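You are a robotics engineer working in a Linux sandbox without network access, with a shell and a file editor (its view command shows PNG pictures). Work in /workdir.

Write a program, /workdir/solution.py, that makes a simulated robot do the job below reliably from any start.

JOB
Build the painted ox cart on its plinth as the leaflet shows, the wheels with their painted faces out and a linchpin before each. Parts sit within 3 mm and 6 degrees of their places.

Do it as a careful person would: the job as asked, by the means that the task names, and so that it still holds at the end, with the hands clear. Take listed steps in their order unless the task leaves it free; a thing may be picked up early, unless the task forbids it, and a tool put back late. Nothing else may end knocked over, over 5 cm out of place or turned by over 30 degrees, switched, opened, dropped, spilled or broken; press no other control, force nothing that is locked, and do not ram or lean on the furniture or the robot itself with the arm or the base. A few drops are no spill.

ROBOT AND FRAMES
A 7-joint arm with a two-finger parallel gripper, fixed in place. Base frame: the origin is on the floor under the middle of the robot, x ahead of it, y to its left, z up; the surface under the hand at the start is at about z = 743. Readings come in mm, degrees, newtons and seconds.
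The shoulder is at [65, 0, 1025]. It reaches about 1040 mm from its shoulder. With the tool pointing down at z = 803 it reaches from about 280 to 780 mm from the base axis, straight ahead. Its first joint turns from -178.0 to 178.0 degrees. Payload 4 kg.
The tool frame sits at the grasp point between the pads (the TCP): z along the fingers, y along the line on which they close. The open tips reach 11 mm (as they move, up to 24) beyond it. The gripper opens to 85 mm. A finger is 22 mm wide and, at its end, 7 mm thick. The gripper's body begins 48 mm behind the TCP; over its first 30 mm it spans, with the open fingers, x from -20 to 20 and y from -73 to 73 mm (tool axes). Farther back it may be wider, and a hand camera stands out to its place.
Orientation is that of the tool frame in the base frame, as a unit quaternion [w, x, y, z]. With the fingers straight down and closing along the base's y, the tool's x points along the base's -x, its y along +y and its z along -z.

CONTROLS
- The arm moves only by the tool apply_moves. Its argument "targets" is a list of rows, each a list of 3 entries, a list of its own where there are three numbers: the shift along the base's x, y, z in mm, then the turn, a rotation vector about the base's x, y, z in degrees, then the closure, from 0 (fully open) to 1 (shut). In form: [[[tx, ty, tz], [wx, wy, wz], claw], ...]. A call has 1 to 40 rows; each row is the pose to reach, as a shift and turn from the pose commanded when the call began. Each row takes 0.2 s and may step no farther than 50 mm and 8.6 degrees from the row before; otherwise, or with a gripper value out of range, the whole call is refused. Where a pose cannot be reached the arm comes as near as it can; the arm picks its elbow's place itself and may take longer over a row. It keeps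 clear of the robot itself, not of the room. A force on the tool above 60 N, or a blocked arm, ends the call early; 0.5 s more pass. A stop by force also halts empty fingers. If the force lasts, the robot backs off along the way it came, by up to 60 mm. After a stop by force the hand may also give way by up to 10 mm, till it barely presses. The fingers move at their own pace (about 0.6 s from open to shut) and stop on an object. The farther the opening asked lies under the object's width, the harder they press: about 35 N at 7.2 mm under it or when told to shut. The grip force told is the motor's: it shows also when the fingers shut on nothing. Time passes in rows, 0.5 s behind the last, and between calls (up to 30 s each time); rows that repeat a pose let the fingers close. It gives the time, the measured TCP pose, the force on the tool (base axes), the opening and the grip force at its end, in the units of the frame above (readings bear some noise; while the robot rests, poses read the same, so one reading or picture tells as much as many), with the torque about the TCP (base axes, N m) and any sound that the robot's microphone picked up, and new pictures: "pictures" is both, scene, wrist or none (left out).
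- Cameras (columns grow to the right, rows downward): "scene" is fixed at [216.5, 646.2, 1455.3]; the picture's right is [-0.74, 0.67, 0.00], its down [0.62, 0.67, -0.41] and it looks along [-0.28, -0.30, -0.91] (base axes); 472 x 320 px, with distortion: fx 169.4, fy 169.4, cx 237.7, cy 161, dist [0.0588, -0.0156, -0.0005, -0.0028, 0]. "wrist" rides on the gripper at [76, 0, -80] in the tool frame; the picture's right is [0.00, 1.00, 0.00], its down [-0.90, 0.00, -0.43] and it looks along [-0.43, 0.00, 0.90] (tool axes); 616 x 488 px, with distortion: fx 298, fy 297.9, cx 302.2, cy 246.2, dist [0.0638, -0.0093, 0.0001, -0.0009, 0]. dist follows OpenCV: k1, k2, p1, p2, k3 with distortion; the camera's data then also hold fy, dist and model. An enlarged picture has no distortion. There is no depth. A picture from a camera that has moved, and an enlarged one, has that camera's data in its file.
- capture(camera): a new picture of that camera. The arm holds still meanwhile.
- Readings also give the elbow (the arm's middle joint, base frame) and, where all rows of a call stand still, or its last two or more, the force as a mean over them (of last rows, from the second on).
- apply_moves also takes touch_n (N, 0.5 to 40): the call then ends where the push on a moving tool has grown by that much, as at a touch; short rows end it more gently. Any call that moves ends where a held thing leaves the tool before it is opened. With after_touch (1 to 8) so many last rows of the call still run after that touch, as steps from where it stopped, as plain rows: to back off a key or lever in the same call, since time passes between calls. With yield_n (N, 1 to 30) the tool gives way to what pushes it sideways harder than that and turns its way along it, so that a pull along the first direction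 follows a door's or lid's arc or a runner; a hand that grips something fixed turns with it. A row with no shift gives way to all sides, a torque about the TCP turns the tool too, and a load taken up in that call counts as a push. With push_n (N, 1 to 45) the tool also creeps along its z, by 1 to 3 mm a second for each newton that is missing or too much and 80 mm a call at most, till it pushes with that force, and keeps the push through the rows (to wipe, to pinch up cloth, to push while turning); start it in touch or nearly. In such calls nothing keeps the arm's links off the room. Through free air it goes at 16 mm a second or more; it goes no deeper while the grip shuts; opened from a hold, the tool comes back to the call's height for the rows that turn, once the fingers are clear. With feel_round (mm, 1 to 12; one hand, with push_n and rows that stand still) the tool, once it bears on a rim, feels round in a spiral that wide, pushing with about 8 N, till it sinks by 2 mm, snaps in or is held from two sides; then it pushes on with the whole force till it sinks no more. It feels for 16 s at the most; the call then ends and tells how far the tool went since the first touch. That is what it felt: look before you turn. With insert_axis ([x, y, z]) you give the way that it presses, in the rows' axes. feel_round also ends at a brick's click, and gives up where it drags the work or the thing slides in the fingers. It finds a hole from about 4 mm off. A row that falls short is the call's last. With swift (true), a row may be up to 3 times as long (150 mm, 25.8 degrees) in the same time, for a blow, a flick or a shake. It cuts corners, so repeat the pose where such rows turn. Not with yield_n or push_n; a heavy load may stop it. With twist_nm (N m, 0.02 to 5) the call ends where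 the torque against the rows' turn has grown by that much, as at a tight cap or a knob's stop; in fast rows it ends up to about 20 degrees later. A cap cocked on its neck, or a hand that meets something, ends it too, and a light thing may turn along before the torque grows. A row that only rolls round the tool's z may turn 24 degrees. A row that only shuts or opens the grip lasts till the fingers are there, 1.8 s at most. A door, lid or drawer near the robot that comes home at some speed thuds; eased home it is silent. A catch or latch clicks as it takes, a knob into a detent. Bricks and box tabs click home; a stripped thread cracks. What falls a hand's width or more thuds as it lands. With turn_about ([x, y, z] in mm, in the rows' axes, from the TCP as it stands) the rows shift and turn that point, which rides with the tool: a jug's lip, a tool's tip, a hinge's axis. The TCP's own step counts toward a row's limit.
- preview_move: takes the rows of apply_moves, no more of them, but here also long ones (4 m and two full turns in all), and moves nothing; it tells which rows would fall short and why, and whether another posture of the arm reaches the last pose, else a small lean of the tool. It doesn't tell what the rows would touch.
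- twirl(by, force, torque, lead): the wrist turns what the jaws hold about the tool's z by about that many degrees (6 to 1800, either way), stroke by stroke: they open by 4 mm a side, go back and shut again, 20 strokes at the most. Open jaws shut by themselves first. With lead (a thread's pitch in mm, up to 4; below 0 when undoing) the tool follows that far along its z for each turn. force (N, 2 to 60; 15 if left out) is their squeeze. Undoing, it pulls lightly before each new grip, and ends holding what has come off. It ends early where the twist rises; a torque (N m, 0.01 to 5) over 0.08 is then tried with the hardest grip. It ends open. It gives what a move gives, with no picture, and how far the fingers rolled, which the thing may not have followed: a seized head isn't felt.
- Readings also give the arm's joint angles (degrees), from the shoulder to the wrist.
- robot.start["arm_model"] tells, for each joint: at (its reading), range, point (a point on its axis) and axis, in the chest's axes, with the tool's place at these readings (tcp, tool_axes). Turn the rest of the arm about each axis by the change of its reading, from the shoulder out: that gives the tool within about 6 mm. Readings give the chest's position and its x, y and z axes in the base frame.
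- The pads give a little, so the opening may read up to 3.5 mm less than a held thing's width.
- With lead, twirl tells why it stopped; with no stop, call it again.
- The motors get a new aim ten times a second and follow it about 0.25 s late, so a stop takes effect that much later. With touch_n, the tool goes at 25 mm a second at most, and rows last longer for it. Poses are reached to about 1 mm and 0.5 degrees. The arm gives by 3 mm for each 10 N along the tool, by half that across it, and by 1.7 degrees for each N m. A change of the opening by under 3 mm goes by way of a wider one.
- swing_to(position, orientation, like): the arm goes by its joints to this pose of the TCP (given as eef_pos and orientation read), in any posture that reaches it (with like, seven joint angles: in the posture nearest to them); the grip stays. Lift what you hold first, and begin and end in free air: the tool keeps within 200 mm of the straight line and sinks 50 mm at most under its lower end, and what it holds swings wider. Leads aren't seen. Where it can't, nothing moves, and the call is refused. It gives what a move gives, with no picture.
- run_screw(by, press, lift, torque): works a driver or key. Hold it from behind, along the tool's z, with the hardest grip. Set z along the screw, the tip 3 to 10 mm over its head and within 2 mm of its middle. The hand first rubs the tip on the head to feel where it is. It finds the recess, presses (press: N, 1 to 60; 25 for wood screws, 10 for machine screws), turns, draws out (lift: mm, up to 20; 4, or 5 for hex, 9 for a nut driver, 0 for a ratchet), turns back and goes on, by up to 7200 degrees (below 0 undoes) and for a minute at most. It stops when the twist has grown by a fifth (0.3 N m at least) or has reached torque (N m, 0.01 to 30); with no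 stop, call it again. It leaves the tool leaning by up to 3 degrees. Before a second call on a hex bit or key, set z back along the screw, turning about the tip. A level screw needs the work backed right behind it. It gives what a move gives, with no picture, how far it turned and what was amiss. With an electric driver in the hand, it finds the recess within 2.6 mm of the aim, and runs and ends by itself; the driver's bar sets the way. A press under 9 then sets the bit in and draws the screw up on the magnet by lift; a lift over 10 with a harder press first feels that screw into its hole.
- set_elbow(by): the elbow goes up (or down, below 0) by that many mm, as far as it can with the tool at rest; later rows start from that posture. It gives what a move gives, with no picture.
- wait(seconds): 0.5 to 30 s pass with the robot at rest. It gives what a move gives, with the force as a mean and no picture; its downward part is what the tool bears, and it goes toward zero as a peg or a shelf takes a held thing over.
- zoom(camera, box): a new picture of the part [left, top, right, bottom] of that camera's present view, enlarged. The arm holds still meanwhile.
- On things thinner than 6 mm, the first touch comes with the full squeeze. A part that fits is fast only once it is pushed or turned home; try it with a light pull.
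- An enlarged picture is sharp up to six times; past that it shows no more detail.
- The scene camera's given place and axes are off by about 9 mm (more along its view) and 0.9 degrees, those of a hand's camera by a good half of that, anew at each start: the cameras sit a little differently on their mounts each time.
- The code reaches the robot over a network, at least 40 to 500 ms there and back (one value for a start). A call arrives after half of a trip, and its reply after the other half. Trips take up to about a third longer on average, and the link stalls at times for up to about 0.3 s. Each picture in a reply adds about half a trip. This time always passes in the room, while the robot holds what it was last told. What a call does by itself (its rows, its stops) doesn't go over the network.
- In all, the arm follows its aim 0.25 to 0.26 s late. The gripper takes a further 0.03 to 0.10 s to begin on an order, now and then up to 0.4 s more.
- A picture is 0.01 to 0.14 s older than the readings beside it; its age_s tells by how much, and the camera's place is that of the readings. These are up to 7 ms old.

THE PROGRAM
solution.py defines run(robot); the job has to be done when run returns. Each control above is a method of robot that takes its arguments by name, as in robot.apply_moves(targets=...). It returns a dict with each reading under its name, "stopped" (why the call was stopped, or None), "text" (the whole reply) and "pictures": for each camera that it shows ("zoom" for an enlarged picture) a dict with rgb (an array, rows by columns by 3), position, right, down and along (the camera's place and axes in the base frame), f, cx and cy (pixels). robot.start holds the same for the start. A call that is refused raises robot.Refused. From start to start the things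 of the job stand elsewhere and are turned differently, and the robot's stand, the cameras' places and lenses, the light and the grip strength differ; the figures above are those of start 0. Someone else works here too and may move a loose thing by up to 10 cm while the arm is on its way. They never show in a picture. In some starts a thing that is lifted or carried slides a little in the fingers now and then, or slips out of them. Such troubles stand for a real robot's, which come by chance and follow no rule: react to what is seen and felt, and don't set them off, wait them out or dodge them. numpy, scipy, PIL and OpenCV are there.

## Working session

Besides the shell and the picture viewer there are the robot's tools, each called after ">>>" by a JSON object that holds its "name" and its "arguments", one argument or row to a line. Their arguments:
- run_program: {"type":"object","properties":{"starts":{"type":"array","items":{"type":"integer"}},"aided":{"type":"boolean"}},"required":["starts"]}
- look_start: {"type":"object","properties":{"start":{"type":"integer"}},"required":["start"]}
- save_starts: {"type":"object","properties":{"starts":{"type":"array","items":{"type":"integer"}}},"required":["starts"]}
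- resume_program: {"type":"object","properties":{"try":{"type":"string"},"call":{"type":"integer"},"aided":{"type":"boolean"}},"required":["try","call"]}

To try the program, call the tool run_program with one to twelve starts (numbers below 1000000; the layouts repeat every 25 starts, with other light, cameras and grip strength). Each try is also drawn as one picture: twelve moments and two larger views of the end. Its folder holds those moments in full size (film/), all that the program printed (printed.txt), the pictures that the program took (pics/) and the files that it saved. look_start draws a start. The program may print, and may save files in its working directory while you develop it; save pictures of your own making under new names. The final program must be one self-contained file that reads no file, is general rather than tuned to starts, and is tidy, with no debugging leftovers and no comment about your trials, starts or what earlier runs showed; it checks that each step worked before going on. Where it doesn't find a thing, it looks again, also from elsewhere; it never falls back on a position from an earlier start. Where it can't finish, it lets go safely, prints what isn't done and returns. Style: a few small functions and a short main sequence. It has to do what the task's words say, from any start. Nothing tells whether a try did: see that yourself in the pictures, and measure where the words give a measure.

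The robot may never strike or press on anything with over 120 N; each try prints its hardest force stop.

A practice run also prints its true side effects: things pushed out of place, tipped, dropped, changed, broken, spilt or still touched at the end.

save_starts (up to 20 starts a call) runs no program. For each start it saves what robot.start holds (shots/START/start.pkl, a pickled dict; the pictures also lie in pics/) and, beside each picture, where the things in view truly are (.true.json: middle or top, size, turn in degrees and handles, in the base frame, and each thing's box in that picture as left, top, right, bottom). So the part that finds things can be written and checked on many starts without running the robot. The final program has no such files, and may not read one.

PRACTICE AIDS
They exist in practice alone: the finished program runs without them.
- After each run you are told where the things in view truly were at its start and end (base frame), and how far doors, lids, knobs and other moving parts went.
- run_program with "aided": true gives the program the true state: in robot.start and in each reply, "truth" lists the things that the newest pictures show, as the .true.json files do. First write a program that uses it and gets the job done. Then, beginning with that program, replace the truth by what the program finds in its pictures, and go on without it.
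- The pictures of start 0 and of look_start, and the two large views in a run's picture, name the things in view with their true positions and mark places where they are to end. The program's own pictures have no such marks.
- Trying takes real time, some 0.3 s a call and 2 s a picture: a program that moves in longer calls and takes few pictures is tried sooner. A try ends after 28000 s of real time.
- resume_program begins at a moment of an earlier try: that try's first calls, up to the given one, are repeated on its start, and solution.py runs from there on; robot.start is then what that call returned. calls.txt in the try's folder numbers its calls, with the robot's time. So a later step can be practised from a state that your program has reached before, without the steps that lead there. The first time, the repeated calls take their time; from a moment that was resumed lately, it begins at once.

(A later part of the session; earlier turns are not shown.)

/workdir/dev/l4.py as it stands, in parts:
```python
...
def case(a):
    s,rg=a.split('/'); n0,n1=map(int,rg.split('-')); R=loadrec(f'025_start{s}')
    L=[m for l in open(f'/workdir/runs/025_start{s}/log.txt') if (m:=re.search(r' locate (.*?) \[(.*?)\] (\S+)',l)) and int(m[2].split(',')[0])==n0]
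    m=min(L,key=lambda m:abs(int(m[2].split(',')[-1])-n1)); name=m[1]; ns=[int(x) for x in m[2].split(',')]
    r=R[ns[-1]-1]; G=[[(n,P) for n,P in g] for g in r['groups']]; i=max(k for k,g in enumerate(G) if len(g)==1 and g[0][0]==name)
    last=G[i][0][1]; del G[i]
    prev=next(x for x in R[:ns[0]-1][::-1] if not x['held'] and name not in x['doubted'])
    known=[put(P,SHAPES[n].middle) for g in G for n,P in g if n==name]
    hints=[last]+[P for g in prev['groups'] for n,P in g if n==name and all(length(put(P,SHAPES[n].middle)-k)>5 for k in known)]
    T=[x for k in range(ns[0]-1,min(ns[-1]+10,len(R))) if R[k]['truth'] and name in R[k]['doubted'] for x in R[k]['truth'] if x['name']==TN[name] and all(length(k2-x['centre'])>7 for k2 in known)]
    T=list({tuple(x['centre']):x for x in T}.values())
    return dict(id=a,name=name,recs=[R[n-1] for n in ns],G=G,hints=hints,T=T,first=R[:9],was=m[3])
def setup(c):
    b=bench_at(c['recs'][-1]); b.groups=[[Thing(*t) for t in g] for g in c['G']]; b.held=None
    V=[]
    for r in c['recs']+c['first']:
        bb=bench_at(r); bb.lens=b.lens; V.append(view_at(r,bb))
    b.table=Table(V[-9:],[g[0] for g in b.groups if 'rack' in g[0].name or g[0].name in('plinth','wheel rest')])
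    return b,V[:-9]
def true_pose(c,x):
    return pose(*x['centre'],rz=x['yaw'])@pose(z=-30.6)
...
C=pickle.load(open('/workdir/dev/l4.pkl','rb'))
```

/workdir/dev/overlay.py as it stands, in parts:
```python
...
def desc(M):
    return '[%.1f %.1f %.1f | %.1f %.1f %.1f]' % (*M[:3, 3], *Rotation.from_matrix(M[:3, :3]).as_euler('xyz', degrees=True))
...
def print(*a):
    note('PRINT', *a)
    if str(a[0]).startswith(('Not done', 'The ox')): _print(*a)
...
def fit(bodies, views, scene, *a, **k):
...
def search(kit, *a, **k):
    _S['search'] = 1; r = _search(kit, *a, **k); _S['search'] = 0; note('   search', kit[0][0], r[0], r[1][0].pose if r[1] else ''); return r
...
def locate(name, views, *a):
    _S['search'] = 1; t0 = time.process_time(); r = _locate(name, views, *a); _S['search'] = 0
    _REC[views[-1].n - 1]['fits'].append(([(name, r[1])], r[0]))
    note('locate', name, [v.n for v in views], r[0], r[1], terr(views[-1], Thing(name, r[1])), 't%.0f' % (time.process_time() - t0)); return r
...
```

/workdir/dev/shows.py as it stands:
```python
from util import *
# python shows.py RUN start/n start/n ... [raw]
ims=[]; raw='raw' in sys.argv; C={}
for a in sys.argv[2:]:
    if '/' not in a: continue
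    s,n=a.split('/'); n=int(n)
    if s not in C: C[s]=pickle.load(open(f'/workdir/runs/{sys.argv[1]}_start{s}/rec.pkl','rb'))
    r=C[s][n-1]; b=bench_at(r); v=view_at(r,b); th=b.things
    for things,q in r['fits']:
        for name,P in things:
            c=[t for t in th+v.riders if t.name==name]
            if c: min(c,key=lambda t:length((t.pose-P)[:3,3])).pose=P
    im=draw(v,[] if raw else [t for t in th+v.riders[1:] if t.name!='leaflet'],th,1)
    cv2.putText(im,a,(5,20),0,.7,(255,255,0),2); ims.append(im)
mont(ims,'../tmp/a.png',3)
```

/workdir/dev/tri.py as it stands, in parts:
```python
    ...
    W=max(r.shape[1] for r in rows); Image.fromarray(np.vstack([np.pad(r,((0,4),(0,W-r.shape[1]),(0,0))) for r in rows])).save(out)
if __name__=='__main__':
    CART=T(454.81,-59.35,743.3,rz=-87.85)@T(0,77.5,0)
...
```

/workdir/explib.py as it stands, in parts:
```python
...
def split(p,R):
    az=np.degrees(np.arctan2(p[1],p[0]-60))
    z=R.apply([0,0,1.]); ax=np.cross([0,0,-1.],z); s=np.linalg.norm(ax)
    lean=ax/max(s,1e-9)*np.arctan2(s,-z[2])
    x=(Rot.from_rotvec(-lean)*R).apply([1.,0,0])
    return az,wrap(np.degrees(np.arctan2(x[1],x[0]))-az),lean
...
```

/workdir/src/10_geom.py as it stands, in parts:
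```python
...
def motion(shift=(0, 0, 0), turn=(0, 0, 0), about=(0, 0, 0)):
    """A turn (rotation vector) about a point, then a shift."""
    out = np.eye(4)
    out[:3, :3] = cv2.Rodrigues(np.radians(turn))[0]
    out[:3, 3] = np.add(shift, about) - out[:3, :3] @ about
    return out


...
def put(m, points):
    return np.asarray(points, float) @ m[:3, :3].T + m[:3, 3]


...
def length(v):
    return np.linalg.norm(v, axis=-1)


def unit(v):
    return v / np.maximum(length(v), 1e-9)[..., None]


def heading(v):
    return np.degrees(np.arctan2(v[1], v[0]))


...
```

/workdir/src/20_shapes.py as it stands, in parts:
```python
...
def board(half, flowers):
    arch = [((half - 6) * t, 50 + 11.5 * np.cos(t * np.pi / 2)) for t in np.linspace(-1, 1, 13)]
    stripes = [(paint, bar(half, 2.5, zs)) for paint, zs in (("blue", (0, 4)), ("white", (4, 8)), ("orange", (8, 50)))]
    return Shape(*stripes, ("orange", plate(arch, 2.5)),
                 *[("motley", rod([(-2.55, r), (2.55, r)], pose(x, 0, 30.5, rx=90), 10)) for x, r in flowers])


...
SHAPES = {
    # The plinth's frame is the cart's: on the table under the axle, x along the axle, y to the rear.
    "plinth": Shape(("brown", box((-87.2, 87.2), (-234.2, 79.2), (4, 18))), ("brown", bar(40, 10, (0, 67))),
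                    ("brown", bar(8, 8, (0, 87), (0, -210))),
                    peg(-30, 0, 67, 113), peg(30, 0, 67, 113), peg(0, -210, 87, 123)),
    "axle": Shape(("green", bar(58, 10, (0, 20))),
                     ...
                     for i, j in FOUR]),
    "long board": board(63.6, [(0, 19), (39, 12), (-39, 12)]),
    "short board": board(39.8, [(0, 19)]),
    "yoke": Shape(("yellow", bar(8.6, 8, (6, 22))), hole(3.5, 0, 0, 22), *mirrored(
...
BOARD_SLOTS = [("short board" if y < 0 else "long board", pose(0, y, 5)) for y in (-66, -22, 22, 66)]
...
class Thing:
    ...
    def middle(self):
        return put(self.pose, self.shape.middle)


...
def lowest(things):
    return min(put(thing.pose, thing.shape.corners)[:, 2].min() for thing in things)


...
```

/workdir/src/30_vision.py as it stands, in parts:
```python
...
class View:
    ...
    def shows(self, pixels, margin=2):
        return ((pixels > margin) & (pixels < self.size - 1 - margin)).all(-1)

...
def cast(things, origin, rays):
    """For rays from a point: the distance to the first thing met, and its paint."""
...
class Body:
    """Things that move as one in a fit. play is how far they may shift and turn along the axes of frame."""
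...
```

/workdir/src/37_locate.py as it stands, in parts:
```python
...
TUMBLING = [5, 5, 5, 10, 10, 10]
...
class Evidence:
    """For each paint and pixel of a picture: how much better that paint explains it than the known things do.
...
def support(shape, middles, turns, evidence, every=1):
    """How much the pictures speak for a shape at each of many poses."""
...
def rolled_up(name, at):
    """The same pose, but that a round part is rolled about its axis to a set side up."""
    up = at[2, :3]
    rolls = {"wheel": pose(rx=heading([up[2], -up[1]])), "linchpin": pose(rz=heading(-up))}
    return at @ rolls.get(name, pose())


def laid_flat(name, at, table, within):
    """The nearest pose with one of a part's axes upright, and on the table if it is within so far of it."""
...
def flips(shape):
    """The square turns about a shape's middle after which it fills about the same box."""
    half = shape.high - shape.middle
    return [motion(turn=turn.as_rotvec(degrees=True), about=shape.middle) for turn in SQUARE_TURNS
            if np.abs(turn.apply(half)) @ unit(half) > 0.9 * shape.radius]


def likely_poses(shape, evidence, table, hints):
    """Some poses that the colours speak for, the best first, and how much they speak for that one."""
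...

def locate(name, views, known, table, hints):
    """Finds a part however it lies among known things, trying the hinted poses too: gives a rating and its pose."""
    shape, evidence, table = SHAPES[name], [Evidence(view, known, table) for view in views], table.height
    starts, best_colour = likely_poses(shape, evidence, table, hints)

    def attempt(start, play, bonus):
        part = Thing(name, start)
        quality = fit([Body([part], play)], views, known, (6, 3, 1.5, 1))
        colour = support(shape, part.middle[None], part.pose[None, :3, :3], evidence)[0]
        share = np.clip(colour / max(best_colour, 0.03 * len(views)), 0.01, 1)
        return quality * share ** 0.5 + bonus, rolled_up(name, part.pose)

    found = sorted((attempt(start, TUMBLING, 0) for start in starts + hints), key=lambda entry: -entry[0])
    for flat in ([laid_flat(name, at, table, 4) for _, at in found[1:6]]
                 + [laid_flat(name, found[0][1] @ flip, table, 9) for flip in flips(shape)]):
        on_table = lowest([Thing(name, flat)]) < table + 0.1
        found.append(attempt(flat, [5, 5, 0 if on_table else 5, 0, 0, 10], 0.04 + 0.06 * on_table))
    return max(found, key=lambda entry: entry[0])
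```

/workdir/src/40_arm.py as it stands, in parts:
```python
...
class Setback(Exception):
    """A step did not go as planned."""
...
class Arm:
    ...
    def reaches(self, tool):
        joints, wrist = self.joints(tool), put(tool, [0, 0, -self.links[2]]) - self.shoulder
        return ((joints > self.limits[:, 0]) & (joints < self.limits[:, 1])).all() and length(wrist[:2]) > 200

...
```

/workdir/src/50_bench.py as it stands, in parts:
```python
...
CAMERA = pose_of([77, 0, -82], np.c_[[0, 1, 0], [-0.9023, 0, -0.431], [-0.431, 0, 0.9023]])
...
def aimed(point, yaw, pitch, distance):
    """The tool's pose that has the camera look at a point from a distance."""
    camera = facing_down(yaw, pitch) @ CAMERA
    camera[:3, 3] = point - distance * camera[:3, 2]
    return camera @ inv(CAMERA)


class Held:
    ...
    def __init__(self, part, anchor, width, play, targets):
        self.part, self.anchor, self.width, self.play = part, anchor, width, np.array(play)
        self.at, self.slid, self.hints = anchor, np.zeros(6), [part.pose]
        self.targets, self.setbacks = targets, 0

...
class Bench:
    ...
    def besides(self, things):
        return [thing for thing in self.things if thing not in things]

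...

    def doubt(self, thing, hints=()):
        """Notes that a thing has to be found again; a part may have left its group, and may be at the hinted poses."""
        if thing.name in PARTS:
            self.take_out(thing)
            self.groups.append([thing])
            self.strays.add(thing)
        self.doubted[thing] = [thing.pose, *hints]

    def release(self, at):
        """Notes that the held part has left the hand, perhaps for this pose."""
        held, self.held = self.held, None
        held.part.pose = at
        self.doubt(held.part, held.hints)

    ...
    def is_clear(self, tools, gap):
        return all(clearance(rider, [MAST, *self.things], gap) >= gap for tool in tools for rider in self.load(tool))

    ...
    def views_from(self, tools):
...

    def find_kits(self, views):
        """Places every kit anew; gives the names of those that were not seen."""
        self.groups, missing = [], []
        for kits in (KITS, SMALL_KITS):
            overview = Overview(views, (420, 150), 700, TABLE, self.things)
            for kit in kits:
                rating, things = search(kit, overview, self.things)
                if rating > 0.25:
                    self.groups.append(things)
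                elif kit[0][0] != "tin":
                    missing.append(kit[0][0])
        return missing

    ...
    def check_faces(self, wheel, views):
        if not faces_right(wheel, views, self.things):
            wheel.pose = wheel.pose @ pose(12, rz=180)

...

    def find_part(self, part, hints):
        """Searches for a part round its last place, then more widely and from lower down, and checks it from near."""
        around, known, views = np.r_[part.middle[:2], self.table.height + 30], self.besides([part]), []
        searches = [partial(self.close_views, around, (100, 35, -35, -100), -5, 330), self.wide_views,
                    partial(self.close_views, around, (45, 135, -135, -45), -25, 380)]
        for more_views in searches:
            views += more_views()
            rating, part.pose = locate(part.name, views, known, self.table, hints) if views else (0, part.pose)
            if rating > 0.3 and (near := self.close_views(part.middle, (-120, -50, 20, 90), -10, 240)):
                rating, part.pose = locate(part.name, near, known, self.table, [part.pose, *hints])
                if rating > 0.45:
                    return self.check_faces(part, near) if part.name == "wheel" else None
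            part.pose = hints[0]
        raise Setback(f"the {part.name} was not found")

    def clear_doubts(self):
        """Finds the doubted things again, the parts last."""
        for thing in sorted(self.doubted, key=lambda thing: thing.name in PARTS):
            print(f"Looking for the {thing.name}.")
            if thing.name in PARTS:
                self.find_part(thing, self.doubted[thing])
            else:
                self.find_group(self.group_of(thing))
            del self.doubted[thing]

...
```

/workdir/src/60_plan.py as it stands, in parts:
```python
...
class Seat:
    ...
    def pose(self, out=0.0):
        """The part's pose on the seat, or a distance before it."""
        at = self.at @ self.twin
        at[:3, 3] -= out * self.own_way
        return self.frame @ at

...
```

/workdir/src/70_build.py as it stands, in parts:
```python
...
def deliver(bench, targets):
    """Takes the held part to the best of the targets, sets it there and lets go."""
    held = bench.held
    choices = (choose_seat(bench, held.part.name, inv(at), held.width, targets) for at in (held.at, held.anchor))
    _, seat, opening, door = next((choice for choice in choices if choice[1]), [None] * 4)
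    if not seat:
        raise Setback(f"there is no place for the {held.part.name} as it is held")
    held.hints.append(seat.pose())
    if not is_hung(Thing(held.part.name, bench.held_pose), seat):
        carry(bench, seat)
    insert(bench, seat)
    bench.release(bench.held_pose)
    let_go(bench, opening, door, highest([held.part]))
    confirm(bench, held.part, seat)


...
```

```bash
cd /workdir/dev; OMP_NUM_THREADS=1 python shows.py 025 100/223 100/224 100/227 100/229 100/329 100/331 110/206 110/208 110/215 110/216 110/217 110/218
```

```text
(no output)
```

View /workdir/tmp/a.png

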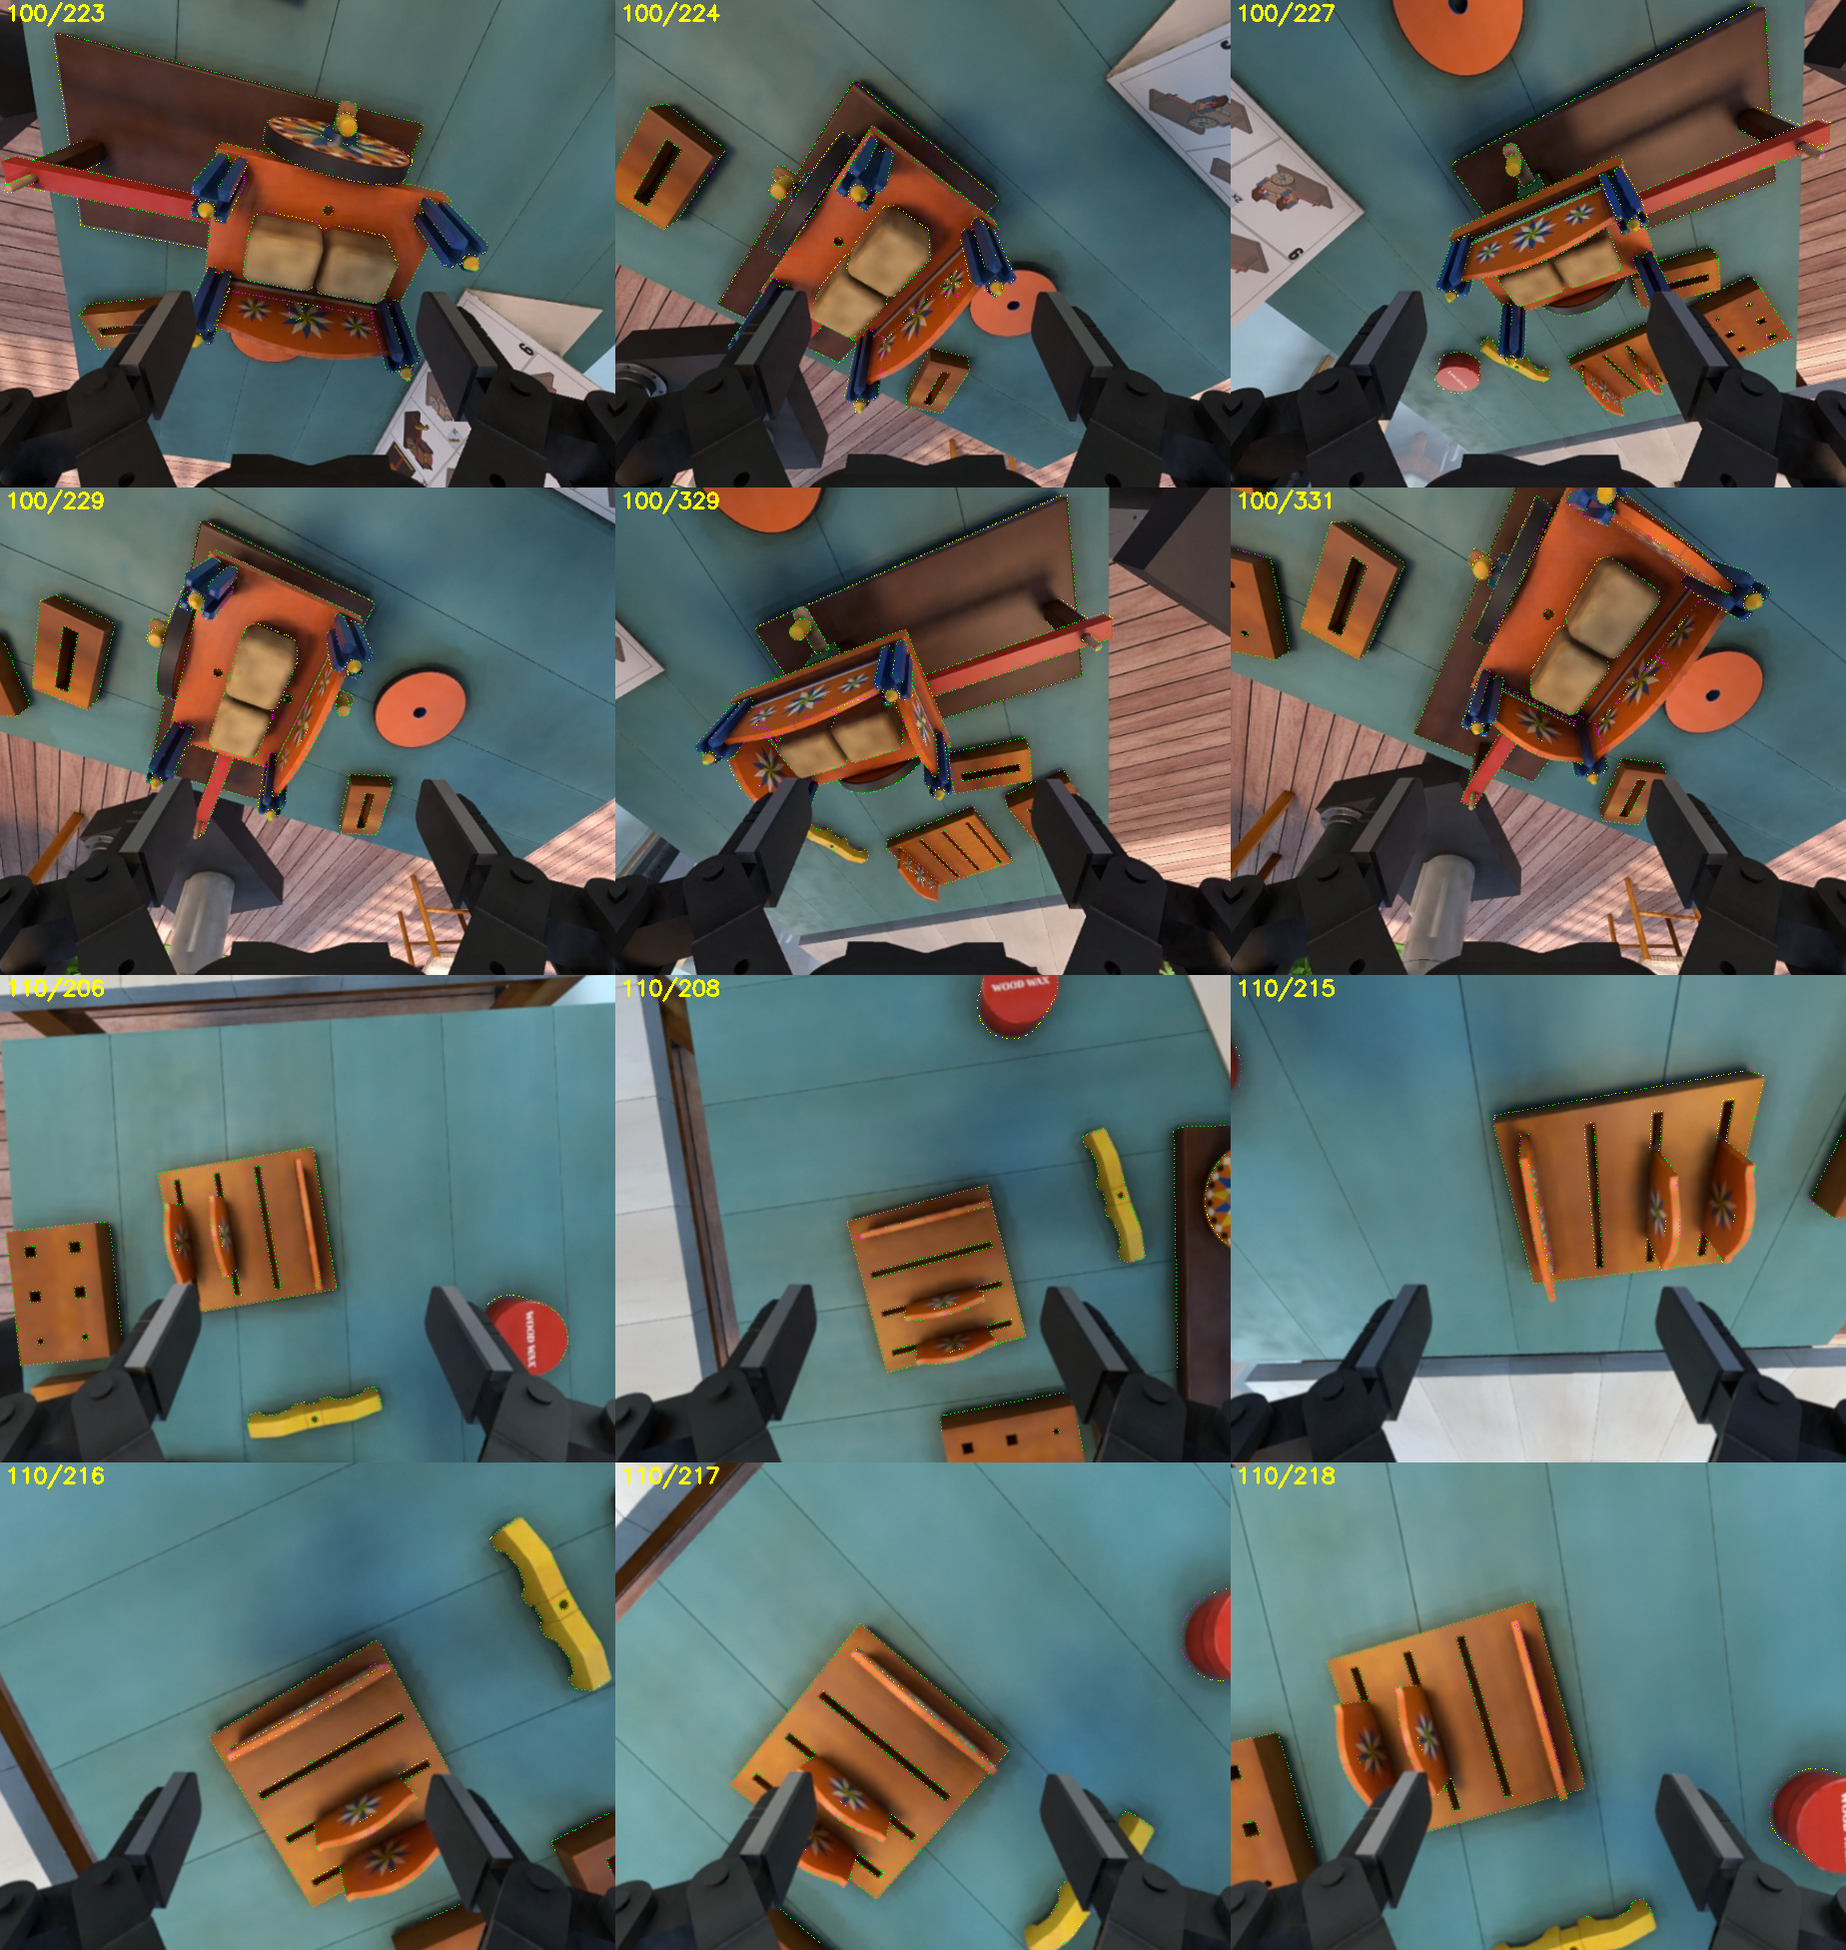

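```bash
cd /workdir/dev; OMP_NUM_THREADS=1 python shows.py 025 107/253 107/254 107/255 107/292 107/293 107/294; grep -n "INJECT\|DROPPED" ../runs/025_start107/log.txt | cut -c1-150; grep -n -B12 "DROPPED long" ../runs/025_start107/log.txt | cut -c1-170
```

```text
134: 209.9 c71  INJECT pole apply_moves
137: 212.8 c72  DROPPED pole [450.2 222.8 886.5 | -0.0 -0.1 -42.6]
293: 417.2 c167 INJECT wheel apply_moves
296: 419.7 c168 DROPPED wheel [549.6 2.6 829.7 | -0.2 0.2 -34.8]
412: 581.9 c239 INJECT wheel apply_moves
416: 584.9 c240 DROPPED wheel [426.9 357.5 969.6 | 0.1 -0.1 137.1]
1277:2646.2 c927 INJECT stake apply_moves
1281:2649.2 c928 DROPPED stake [118.4 395.4 963.5 | 0.0 0.0 -36.3]
1507:3010.8 c1069 INJECT long board swing_to
1511:3012.5 c1070 DROPPED long board [500.1 274.4 953.9 | 0.2 -0.2 48.0]
1703:3405.6 c1202 INJECT short board apply_moves
1706:3410.2 c1203 DROPPED short board [553.0 335.4 923.2 | 0.1 0.1 -42.0]
1844:3757.8 c1306 INJECT short board apply_moves
1847:3763.2 c1307 DROPPED short board [461.3 232.1 923.1 | -0.3 -0.0 138.0]
1499-2989.3 c1062      fit [251, 252] long board 1 q 0.93 n 68 [-0.02  0.06  0.    0.    0.    0.05]
1500-2991.7 c1063    . apply (1, [-0.1, 0.0, -3.0], 0.75)  [319.2 574.3 839.5 | 179.9 -0.1 -55.0] e [ 0.1 -0.1  0.2] w20.6 F [0.1, 0.6, -0.1] 
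1501-2993.0 c1064    . apply (2, [0.0, 0.0, -4.4], 0.75) {'touch_n': 4.0} [319.6 574.9 834.8 | 179.9 -0.1 -55.0] e [ 0.5  0.5 -0.2] w20.6 F [-0.1, -0.4, -0.5] 
1502-2995.7 c1065    . apply (9, [0.0, 0.0, -25.0], 0.75) {'touch_n': 4.0} [319.1 573.7 809.4 | 179.9 -0.1 -55.0] e [-0.  -0.7 -0.6] w20.6 F [-1.3, -0.4, 0.3] 
1503-2997.4 c1066    . apply (2, [0.0, 0.0, 0.0], 1.0)  [319.4 574.0 810.2 | 179.9 -0.1 -55.0] e [ 0.3 -0.4  0.2] w4.7 F [-0.1, -0.5, 0.1] 
1504-2999.9 c1067    . apply (8, [0.0, 0.0, 28.0], 1.0)  [319.3 574.2 838.0 | 179.9 -0.1 -55.0] e [ 0.2 -0.2  0. ] w4.7 F [0.0, 0.3, 0.3] 
1505-3002.8 c1068    . apply (9, [0.0, 0.0, 173.0], 1.0)  [318.7 574.3 1010.7 | 179.9 -0.1 -55.0] e [-0.4 -0.1 -0.3] w4.7 F [-0.7, 0.3, -0.4] 
1506-3010.8 c1069    . swing   [488.6 300.1 1015.7 | -179.9 -0.2 48.0] e [ 0.1 -0.1 -0.3] w4.7 F [-0.1, 0.4, 0.2] 
1507-3010.8 c1069 INJECT long board swing_to
1508-3012.5 c1070    . apply (4, [12.0, -25.4, 0.0], 0.84)  [500.4 274.5 1015.4 | -179.8 -0.2 48.0] e [-0.1 -0.3 -0.6] w14.0 F [-0.6, 0.1, 0.5] 
1509-3012.5 c1070      TEXT time: 3012.5 / eef_pos: [500.4, 274.5, 1015.4] / orientation: [-0.002, 0.914, 0.407, 0.001] / ft_force: [-0.6, 0.1, 0.5] / ft_torque: [0.02, 0
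1510-3012.5 c1070 PRINT Setback: forced.
1511:3012.5 c1070 DROPPED long board [500.1 274.4 953.9 | 0.2 -0.2 48.0]
```

View /workdir/tmp/a.png

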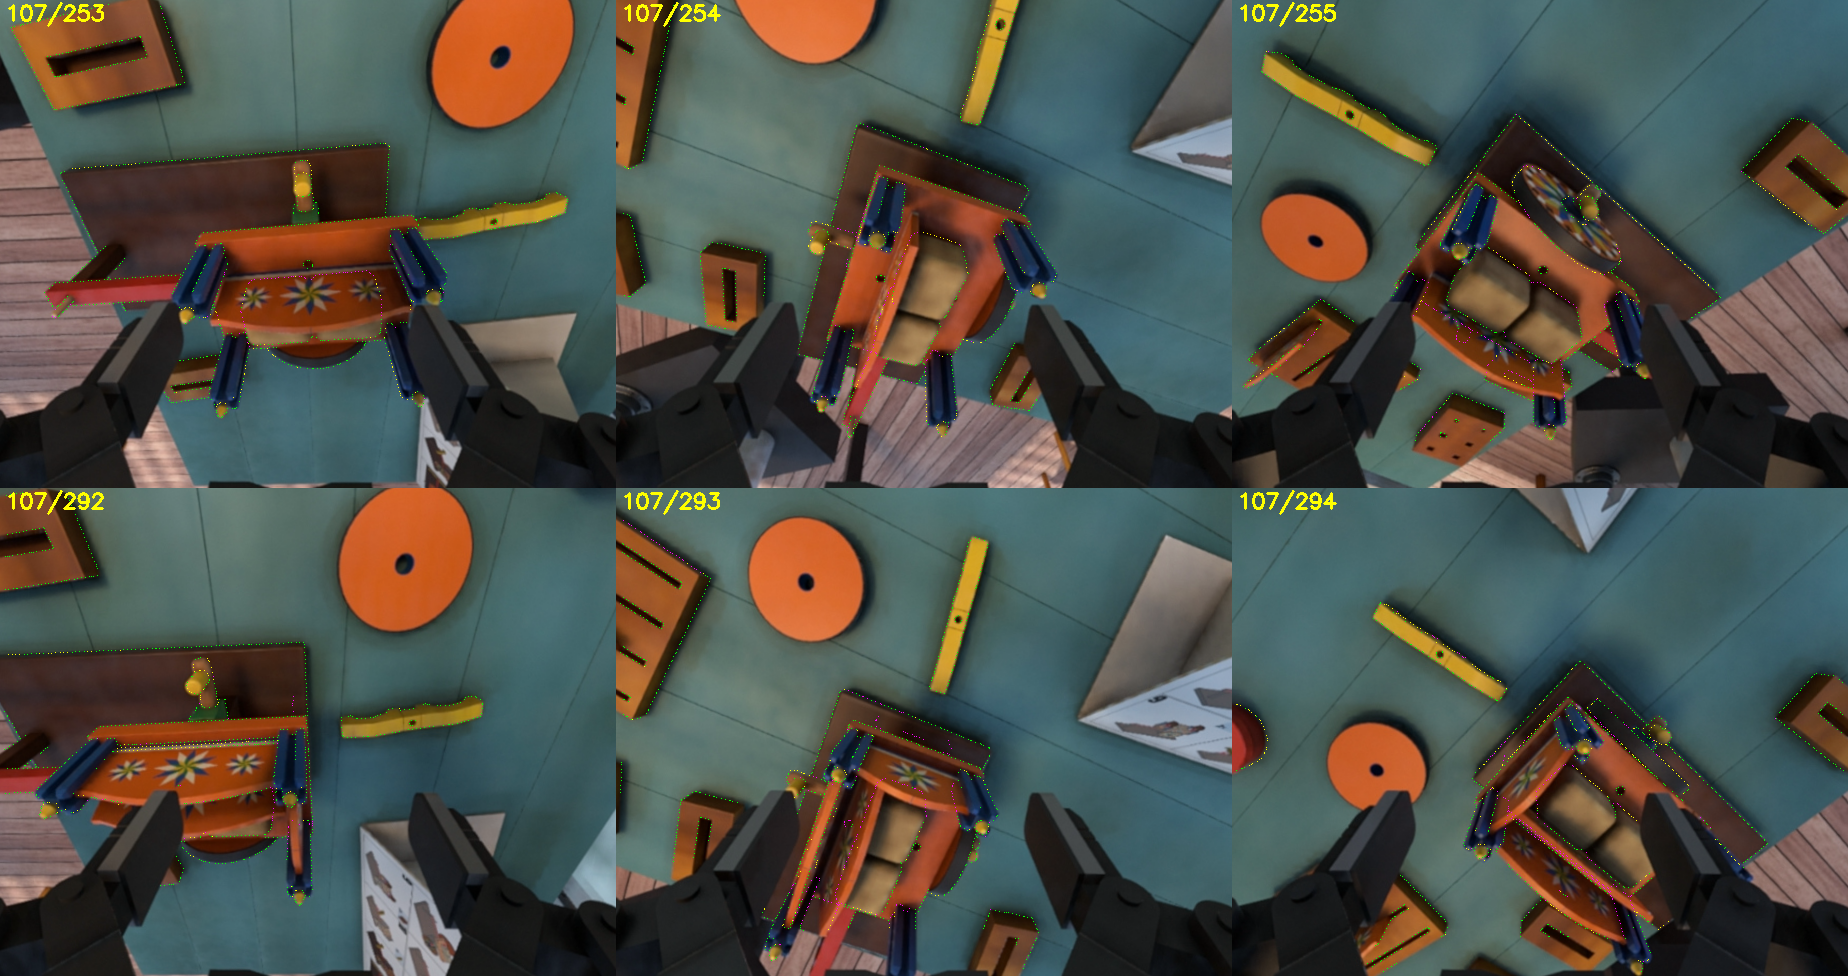

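```bash
cd /workdir/dev; cat > l5.py <<'E'
from l4 import *
def extra(c):
    s,rg=c['id'].split('/'); n0=int(rg.split('-')[0]); out=[]; last={}
    for l in open(f'/workdir/runs/025_start{s}/log.txt'):
        if m:=re.search(r' locate (.*?) \[(\d+).*?\] (\S+) \[(.*?)\]',l):
            if int(m[2])>=n0: break
            if float(m[3])>last.get(m[1],(0,))[0]*0.8: last[m[1]]=(float(m[3]),pose(*map(float,m[4].replace('|','').split())))
        if m:=re.search(r' SKIP \d+ (.*)',l):
            if m[1] in last and last[m[1]][0]>0.35: out.append(Thing(m[1],last.pop(m[1])[1]))
    return out
def one(i):
    c=C[i]; b,views=setup(c); known=b.things+extra(c); t=time.process_time(); name=c['name']; shape=SHAPES[name]
    q,P=locate(name,views,known,b.table,c['hints']); t=time.process_time()-t
    T=[x for x in c['T'] if all(length(k.middle-x['centre'])>7 for k in known)]
    e=min([length(Thing(name,P).middle-x['centre']) for x in T] or [-1]); s=''
    if T and 'parts' in sys.argv:
        x=min(T,key=lambda x:min(length(Thing(name,h).middle[:2]-x['centre'][:2]) for h in c['hints']))
        ev=[Evidence(v,known,b.table) for v in views]; part=Thing(name,true_pose(c,x)); qq=fit([Body([part],TUMBLING)],views,known,(6,3,1.5,1))
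        col=support(shape,part.middle[None],part.pose[None,:3,:3],ev)[0]; _,best=likely_poses(shape,ev,b.table.height,c['hints'])
        s='true: q%.2f e%.1f col %.3f best %.3f n%d'%(qq,length(part.middle-x['centre']),col,best,len(views))
    return '%s %s was %s now %.2f e%.0f %s t%d %s'%(c['id'],name[:5],c['was'],q,e,desc(P),t,s)
if __name__=='__main__':
    cv2.setNumThreads(1)
    I=[i for i,c in enumerate(C) if not [a for a in sys.argv[1:] if a!='parts'] or any(c['id'].startswith(a) for a in sys.argv[1:])]
    with Pool(2) as p: print('\n'.join(p.map(one,I,1)))
E
OMP_NUM_THREADS=1 python l5.py parts
```

```text
100/223-226 long  was 0.47 now 0.79 e2   408.2   406.0  860.8 |    0.0   -0.0 -133.6 t8 true: q0.74 e2.0 col 0.650 best 0.679 n4
100/227-230 long  was 0.44 now 0.89 e2   408.4   406.0  860.8 |   -0.0   -0.0 -133.5 t8 true: q0.85 e2.4 col 0.342 best 0.423 n4
100/275-278 long  was 0.40 now 0.27 e1   151.0   751.5  747.5 |    1.0   -6.4  -32.0 t5 true: q0.40 e4.1 col -0.016 best 0.048 n4
100/279-282 long  was 0.35 now 0.35 e4   149.2   751.4  743.5 |   -0.0   -0.0  148.1 t5 true: q0.71 e4.1 col 0.001 best 0.023 n4
100/325-328 short was 0.40 now 0.75 e1   326.5   385.7  860.4 |   -0.0   -0.0  136.3 t8 true: q0.73 e1.2 col 0.477 best 0.470 n4
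100/329-332 short was 0.33 now 0.70 e2   326.7   385.4  860.7 |    0.0   -0.0  136.9 t9 true: q0.68 e1.5 col 0.366 best 0.390 n4
102/167-170 long  was 0.48 now 0.54 e7   599.3   281.2  741.1 |   -2.4    2.5  -92.2 t5 true: q0.52 e12.1 col 0.069 best 0.081 n4
102/171-174 long  was 0.67 now 0.66 e3   599.3   281.5  744.1 |    0.0   -0.0  -91.8 t6 true: q0.55 e4.4 col 0.158 best 0.177 n4
105/299-302 short was 0.53 now 0.52 e4   294.6   610.0  744.0 |    0.0    0.0  -55.3 t6 true: q0.65 e1.8 col 0.050 best 0.108 n4
105/303-306 short was 0.51 now 0.51 e2   295.9   610.3  749.3 |   -0.0   -0.0  124.5 t6 true: q0.67 e2.5 col 0.051 best 0.102 n4
106/202-205 long  was 0.40 now 0.36 e4   586.3   187.1  743.6 |   -6.4   -0.6  -82.9 t6 true: q0.59 e4.2 col 0.044 best 0.058 n4
106/206-209 long  was 0.52 now 0.59 e4   592.8   188.2  744.2 |    0.0    0.0  -83.9 t6 true: q0.57 e1.5 col 0.067 best 0.121 n4
107/253-256 long  was 0.17 now 0.91 e-1   488.7   299.1  860.7 |    0.0   -0.0   47.9 t10 
107/253-261 long  was 0.10 now 0.89 e-1   488.9   299.2  860.9 |   -0.0    0.0   47.9 t18 
107/292-295 short was 0.23 now 0.41 e-1   491.4   314.7  861.2 |   19.5   30.6   57.2 t9 
107/292-300 short was 0.21 now 0.47 e-1   490.7   318.3  861.3 |  -21.2  -23.0 -124.4 t18 
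108/223-226 long  was 0.39 now 0.17 e232   279.2   430.6  811.9 | -118.3   56.4  -87.0 t6 true: q0.82 e7.3 col 0.000 best 0.059 n4
108/223-231 long  was 0.31 now 0.52 e2   370.5   666.9  761.5 |    0.0    0.0  146.8 t13 true: q0.83 e1.9 col 0.057 best 0.104 n9
108/232-235 long  was 0.40 now 0.41 e2   370.4   666.9  761.6 |   -0.0    0.0  -33.0 t5 true: q0.77 e1.6 col 0.028 best 0.023 n4
110/206-209 long  was 0.17 now 0.17 e5   296.1   675.6  743.9 |    0.0   -0.0  -39.0 t5 true: q0.59 e3.1 col -0.011 best 0.017 n4
110/206-214 long  was 0.38 now 0.36 e3   293.5   677.9  743.9 |   -0.0    0.0  -39.2 t12 true: q0.66 e3.0 col -0.012 best 0.059 n9
110/215-218 long  was 0.24 now 0.23 e5   294.9   675.6  743.9 |    0.0    0.0  141.5 t5 true: q0.73 e1.8 col -0.008 best 0.008 n4
111/128-131 long  was 0.55 now 0.45 e9   222.5   631.2  743.8 |   -0.0    0.0  112.3 t6 true: q0.52 e3.5 col 0.122 best 0.214 n4
111/132-135 long  was 0.55 now 0.53 e4   216.9   632.3  743.8 |   -0.0    0.0  111.9 t7 true: q0.54 e2.3 col 0.139 best 0.216 n4
111/200-203 short was 0.18 now 0.49 e8   130.1   620.5  743.8 |    0.0    0.0  -70.2 t6 true: q0.76 e1.0 col 0.048 best 0.073 n4
111/200-208 short was 0.47 now 0.48 e4   125.2   625.0  743.8 |    0.0    0.0  -67.7 t14 true: q0.75 e1.5 col 0.072 best 0.167 n9
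101/149-152 short was 0.81 now 0.83 e2   533.0   391.5  860.2 |    0.0   -0.0  -44.6 t10 true: q0.76 e0.8 col 0.244 best 0.229 n4
101/153-156 short was 0.67 now 0.68 e1   532.8   391.7  860.1 |    0.0   -0.0  -44.8 t8 true: q0.62 e1.1 col 0.275 best 0.270 n4
109/231-234 short was 0.70 now 0.70 e2   503.4   289.7  860.8 |    0.0   -0.0  134.3 t9 true: q0.66 e2.1 col 0.379 best 0.412 n4
109/235-238 short was 0.64 now 0.64 e2   503.1   290.0  861.0 |   -0.0    0.0  -45.3 t9 true: q0.64 e2.3 col 0.370 best 0.438 n4
```

```bash
cd /workdir; python - <<'E'
def sub(f,a,b):
    s=open(f).read(); assert s.count(a)==1,(f,a,s.count(a)); open(f,'w').write(s.replace(a,b))
sub('src/20_shapes.py','board(63.6, [(0, 19), (39, 12), (-39, 12)])','board(63.6, [(0, 13), (39, 8), (-39, 8)])')
sub('src/20_shapes.py','board(39.8, [(0, 19)])','board(39.8, [(0, 13)])')
s=open('src/37_locate.py').read()
a=s.index('def locate(')
s=s[:a]+'''def locate(name, views, known, table, guess, places):
    """Finds a part however it lies among known things: gives a rating and its pose.

    The guess is tried too, and the places, which it may have dropped into, are favoured.
    """
    shape, evidence, table = SHAPES[name], [Evidence(view, known, table) for view in views], table.height
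    starts, best_colour = likely_poses(shape, evidence, table, [guess, *places])

    def attempt(start, play, bonus):
        part = Thing(name, start)
        quality = fit([Body([part], play)], views, known, (6, 3, 1.5, 1))
        lack = best_colour - support(shape, part.middle[None], part.pose[None, :3, :3], evidence)[0]
        share = np.clip(1 - lack / max(best_colour, shape.radius * len(views) / 1500), 0.01, 1)
        return quality * share ** 0.5 + bonus, rolled_up(name, part.pose)

    found = sorted((attempt(start, TUMBLING, 0) for start in [*starts, guess, *places]), key=lambda entry: -entry[0])
    for flat in ([laid_flat(name, at, table, 4) for _, at in found[1:6]]
                 + [laid_flat(name, found[0][1] @ flip, table, 9) for flip in flips(shape)]):
        on_table = lowest([Thing(name, flat)]) < table + 0.1
        found.append(attempt(flat, [5, 5, 0 if on_table else 5, 0, 0, 10], 0.04 + 0.06 * on_table))
    return max(found + [attempt(place, [5, 5, 0, 0, 0, 3], 0.12) for place in places], key=lambda entry: entry[0])


'''
open('src/37_locate.py','w').write(s)
s=open('src/50_bench.py').read()
a=s.index('    def find_part('); b=s.index('    def clear_doubts')
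s=s[:a]+'''    def find_part(self, part, places):
        """Searches for a part round its last place, then more widely and from lower down, and checks it from near."""
        around, known, views = np.r_[part.middle[:2], self.table.height + 30], self.besides([part]), []
        last = part.pose
        for enough, more_views in ((0.65, partial(self.close_views, around, (100, 35, -35, -100), -5, 330)),
                                   (0.55, self.wide_views),
                                   (0.45, partial(self.close_views, around, (45, 135, -135, -45), -25, 380))):
            views += more_views()
            rating, part.pose = locate(part.name, views, known, self.table, last, places) if views else (0, last)
            if rating > 0.35 and (near := self.telling_views(part)):
                rating, part.pose = locate(part.name, near, known, self.table, part.pose, places)
                if rating > enough:
                    return self.check_faces(part, near) if part.name == "wheel" else None
            part.pose = last
        raise Setback(f"the {part.name} was not found")

'''+s[b:]
a=s.index('    def find_kits(')
s=s[:a]+'''    def telling_views(self, part):
        """Near views of a part from four quarters, in each from where the most of it shows."""
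        points, normals, _ = part.shape.skin
        points, normals = put(part.pose, points + part.shape.middle), normals @ part.pose[:3, :3].T
        azimuth, others, tools = heading(part.middle - self.arm.shoulder), self.besides([part]), []

        def shown(tool):
            eye = (tool @ CAMERA)[:3, 3]
            unhidden = cast(others, eye, unit(points - eye))[0] > length(points - eye) - 2
            return unhidden @ np.maximum((normals * unit(eye - points)).sum(1), 0)

        for yaws in np.arange(-150, 151, 20).reshape(4, 4):
            stances = (aimed(part.middle, azimuth + yaw, pitch, 250) for yaw in yaws for pitch in (-15, -5, 10, 25, 40))
            free = [tool for tool in stances if self.arm.reaches(tool) and self.is_clear([tool], 15)]
            tools += sorted(free, key=shown)[-1:]
        return self.views_from(tools)

'''+s[a:]
s=s.replace('''    def doubt(self, thing, hints=()):
        """Notes that a thing has to be found again; a part may have left its group, and may be at the hinted poses."""''','''    def doubt(self, thing, places=()):
        """Notes that a thing has to be found again; a part may have left its group, perhaps for one of the places."""''')
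s=s.replace('self.doubted[thing] = [thing.pose, *hints]','self.doubted[thing] = list(places)')
s=s.replace('self.doubt(held.part, held.hints)','self.doubt(held.part, held.places)').replace('self.at, self.slid, self.hints =','self.at, self.slid, self.places =')
open('src/50_bench.py','w').write(s)
sub('src/70_build.py','held.hints.append','held.places.append')
E
grep -n "hints" src/*; cd dev; python - <<'E'
s=open('l5.py').read()
s=s.replace("locate(name,views,known,b.table,c['hints']); t=time.process_time()-t","locate(name,views,known,b.table,c['hints'][0],c['hints'][1:]); t=time.process_time()-t")
s=s.replace("    return '%s %s was","""    if 'phantom' in sys.argv:
        k2=known+[Thing(name,P)]; H=[h for h in c['hints'][1:] if length((h-P)[:3,3])>20]
        if not H:
            rack=next(t for t in known if t.name=='board rack'); H=[rack.pose@at for _,at in BOARD_SLOTS if all(length((rack.pose@at-t.pose)[:3,3])>20 for t in k2 if 'board' in t.name[-5:])][:1]
        s+=' PH %.2f'%locate(name,views,k2,b.table,motion([30,20,0])@c['hints'][0],H)[0]
    return '%s %s was""").replace("if a!='parts']","if a not in('parts','phantom')]")
open('l5.py','w').write(s)
E
OMP_NUM_THREADS=1 python l5.py phantom | cut -c1-120
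```

```text
src/37_locate.py:131:def likely_poses(shape, evidence, table, hints):
src/37_locate.py:137:    poses = np.array([at @ flip for at in distinct(shape, middles, turns, 8) for flip in flips(shape)] + hints)
100/223-226 long  was 0.47 now 0.24 e14   388.9   420.7  865.8 |   24.7   -3.8   46.1 t10  PH 0.99
100/227-230 long  was 0.44 now 0.88 e2   408.9   406.5  860.9 |   -0.0   -0.0 -133.5 t10  PH 0.38
100/275-278 long  was 0.40 now 0.50 e8   146.3   753.5  755.0 |   -0.0    0.0  -31.9 t6  PH 0.47
100/279-282 long  was 0.35 now 0.87 e2   147.9   752.3  748.5 |    0.0    0.0  -32.0 t6  PH 0.41
100/325-328 short was 0.40 now 0.76 e2   326.5   385.8  860.4 |   -0.0   -0.0  -43.1 t10  PH 0.94
100/329-332 short was 0.33 now 0.68 e2   326.7   385.4  860.7 |    0.0    0.0  -43.0 t9  PH 0.39
102/167-170 long  was 0.48 now 0.63 e6   602.3   279.7  744.1 |   -0.0    0.0   88.8 t6  PH 0.40
102/171-174 long  was 0.67 now 0.81 e2   599.0   281.9  749.1 |    0.0    0.0  -91.5 t6  PH 0.38
105/299-302 short was 0.53 now 0.79 e2   295.5   610.3  749.0 |    0.0    0.0  -55.4 t7  PH 0.84
105/303-306 short was 0.51 now 0.75 e2   295.8   610.3  749.0 |    0.0    0.0  -55.4 t7  PH 0.40
106/202-205 long  was 0.40 now 0.67 e4   593.4   187.5  744.2 |    0.0   -0.0   97.3 t7  PH 0.69
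106/206-209 long  was 0.52 now 0.68 e4   593.1   187.9  744.2 |   -0.0   -0.0   97.6 t6  PH 0.51
107/253-256 long  was 0.17 now 0.91 e-1   488.7   299.1  860.8 |   -0.0    0.0   47.9 t10  PH 0.72
107/253-261 long  was 0.10 now 0.90 e-1   488.9   299.2  860.9 |    0.0    0.0   47.9 t19  PH 0.69
107/292-295 short was 0.23 now 0.35 e-1   496.3   309.7  859.7 |   12.0   33.2   55.8 t10  PH 0.58
107/292-300 short was 0.21 now 0.41 e-1   489.8   317.2  862.1 |   22.8   29.6   58.8 t18  PH 0.69
108/223-226 long  was 0.39 now 0.80 e18   365.6   670.2  743.8 |   -0.0   -0.0  -33.1 t6  PH 0.51
108/223-231 long  was 0.31 now 0.85 e2   370.6   666.8  761.5 |   -0.0    0.0  -33.2 t13  PH 0.60
108/232-235 long  was 0.40 now 0.75 e2   370.4   666.9  761.4 |    0.0    0.0  -33.0 t5  PH 0.36
110/206-209 long  was 0.17 now 0.77 e5   296.3   675.7  743.9 |    0.0   -0.0  140.8 t5  PH 0.63
110/206-214 long  was 0.38 now 0.75 e2   293.8   678.1  748.9 |    0.0    0.0  -39.3 t11  PH 0.65
110/215-218 long  was 0.24 now 0.80 e2   293.6   677.2  748.9 |    0.0    0.0  -38.8 t5  PH 0.21
111/128-131 long  was 0.55 now 0.46 e4   216.1   632.3  743.8 |   -0.0   -0.0  -67.6 t4  PH 0.22
111/132-135 long  was 0.55 now 0.53 e2   212.4   630.8  745.1 |   -4.2   -0.8  -67.6 t6  PH 0.52
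111/200-203 short was 0.18 now 0.30 e276   189.0   333.7  743.9 |  -52.4    1.3   33.2 t6  PH 0.59
111/200-208 short was 0.47 now 0.64 e96   311.8   217.4  950.1 |  164.7  -17.9   54.1 t13  PH 0.85
101/149-152 short was 0.81 now 0.83 e2   533.3   391.3  860.3 |    0.0    0.0  135.4 t10  PH 0.50
101/153-156 short was 0.67 now 0.68 e1   532.9   391.7  860.0 |   -0.0    0.0  -44.8 t9  PH 0.55
109/231-234 short was 0.70 now 0.75 e2   503.4   289.5  860.5 |    0.0    0.0  134.5 t9  PH 0.76
109/235-238 short was 0.64 now 0.66 e2   503.1   289.9  861.0 |    0.0    0.0  -45.2 t8  PH 0.47
```

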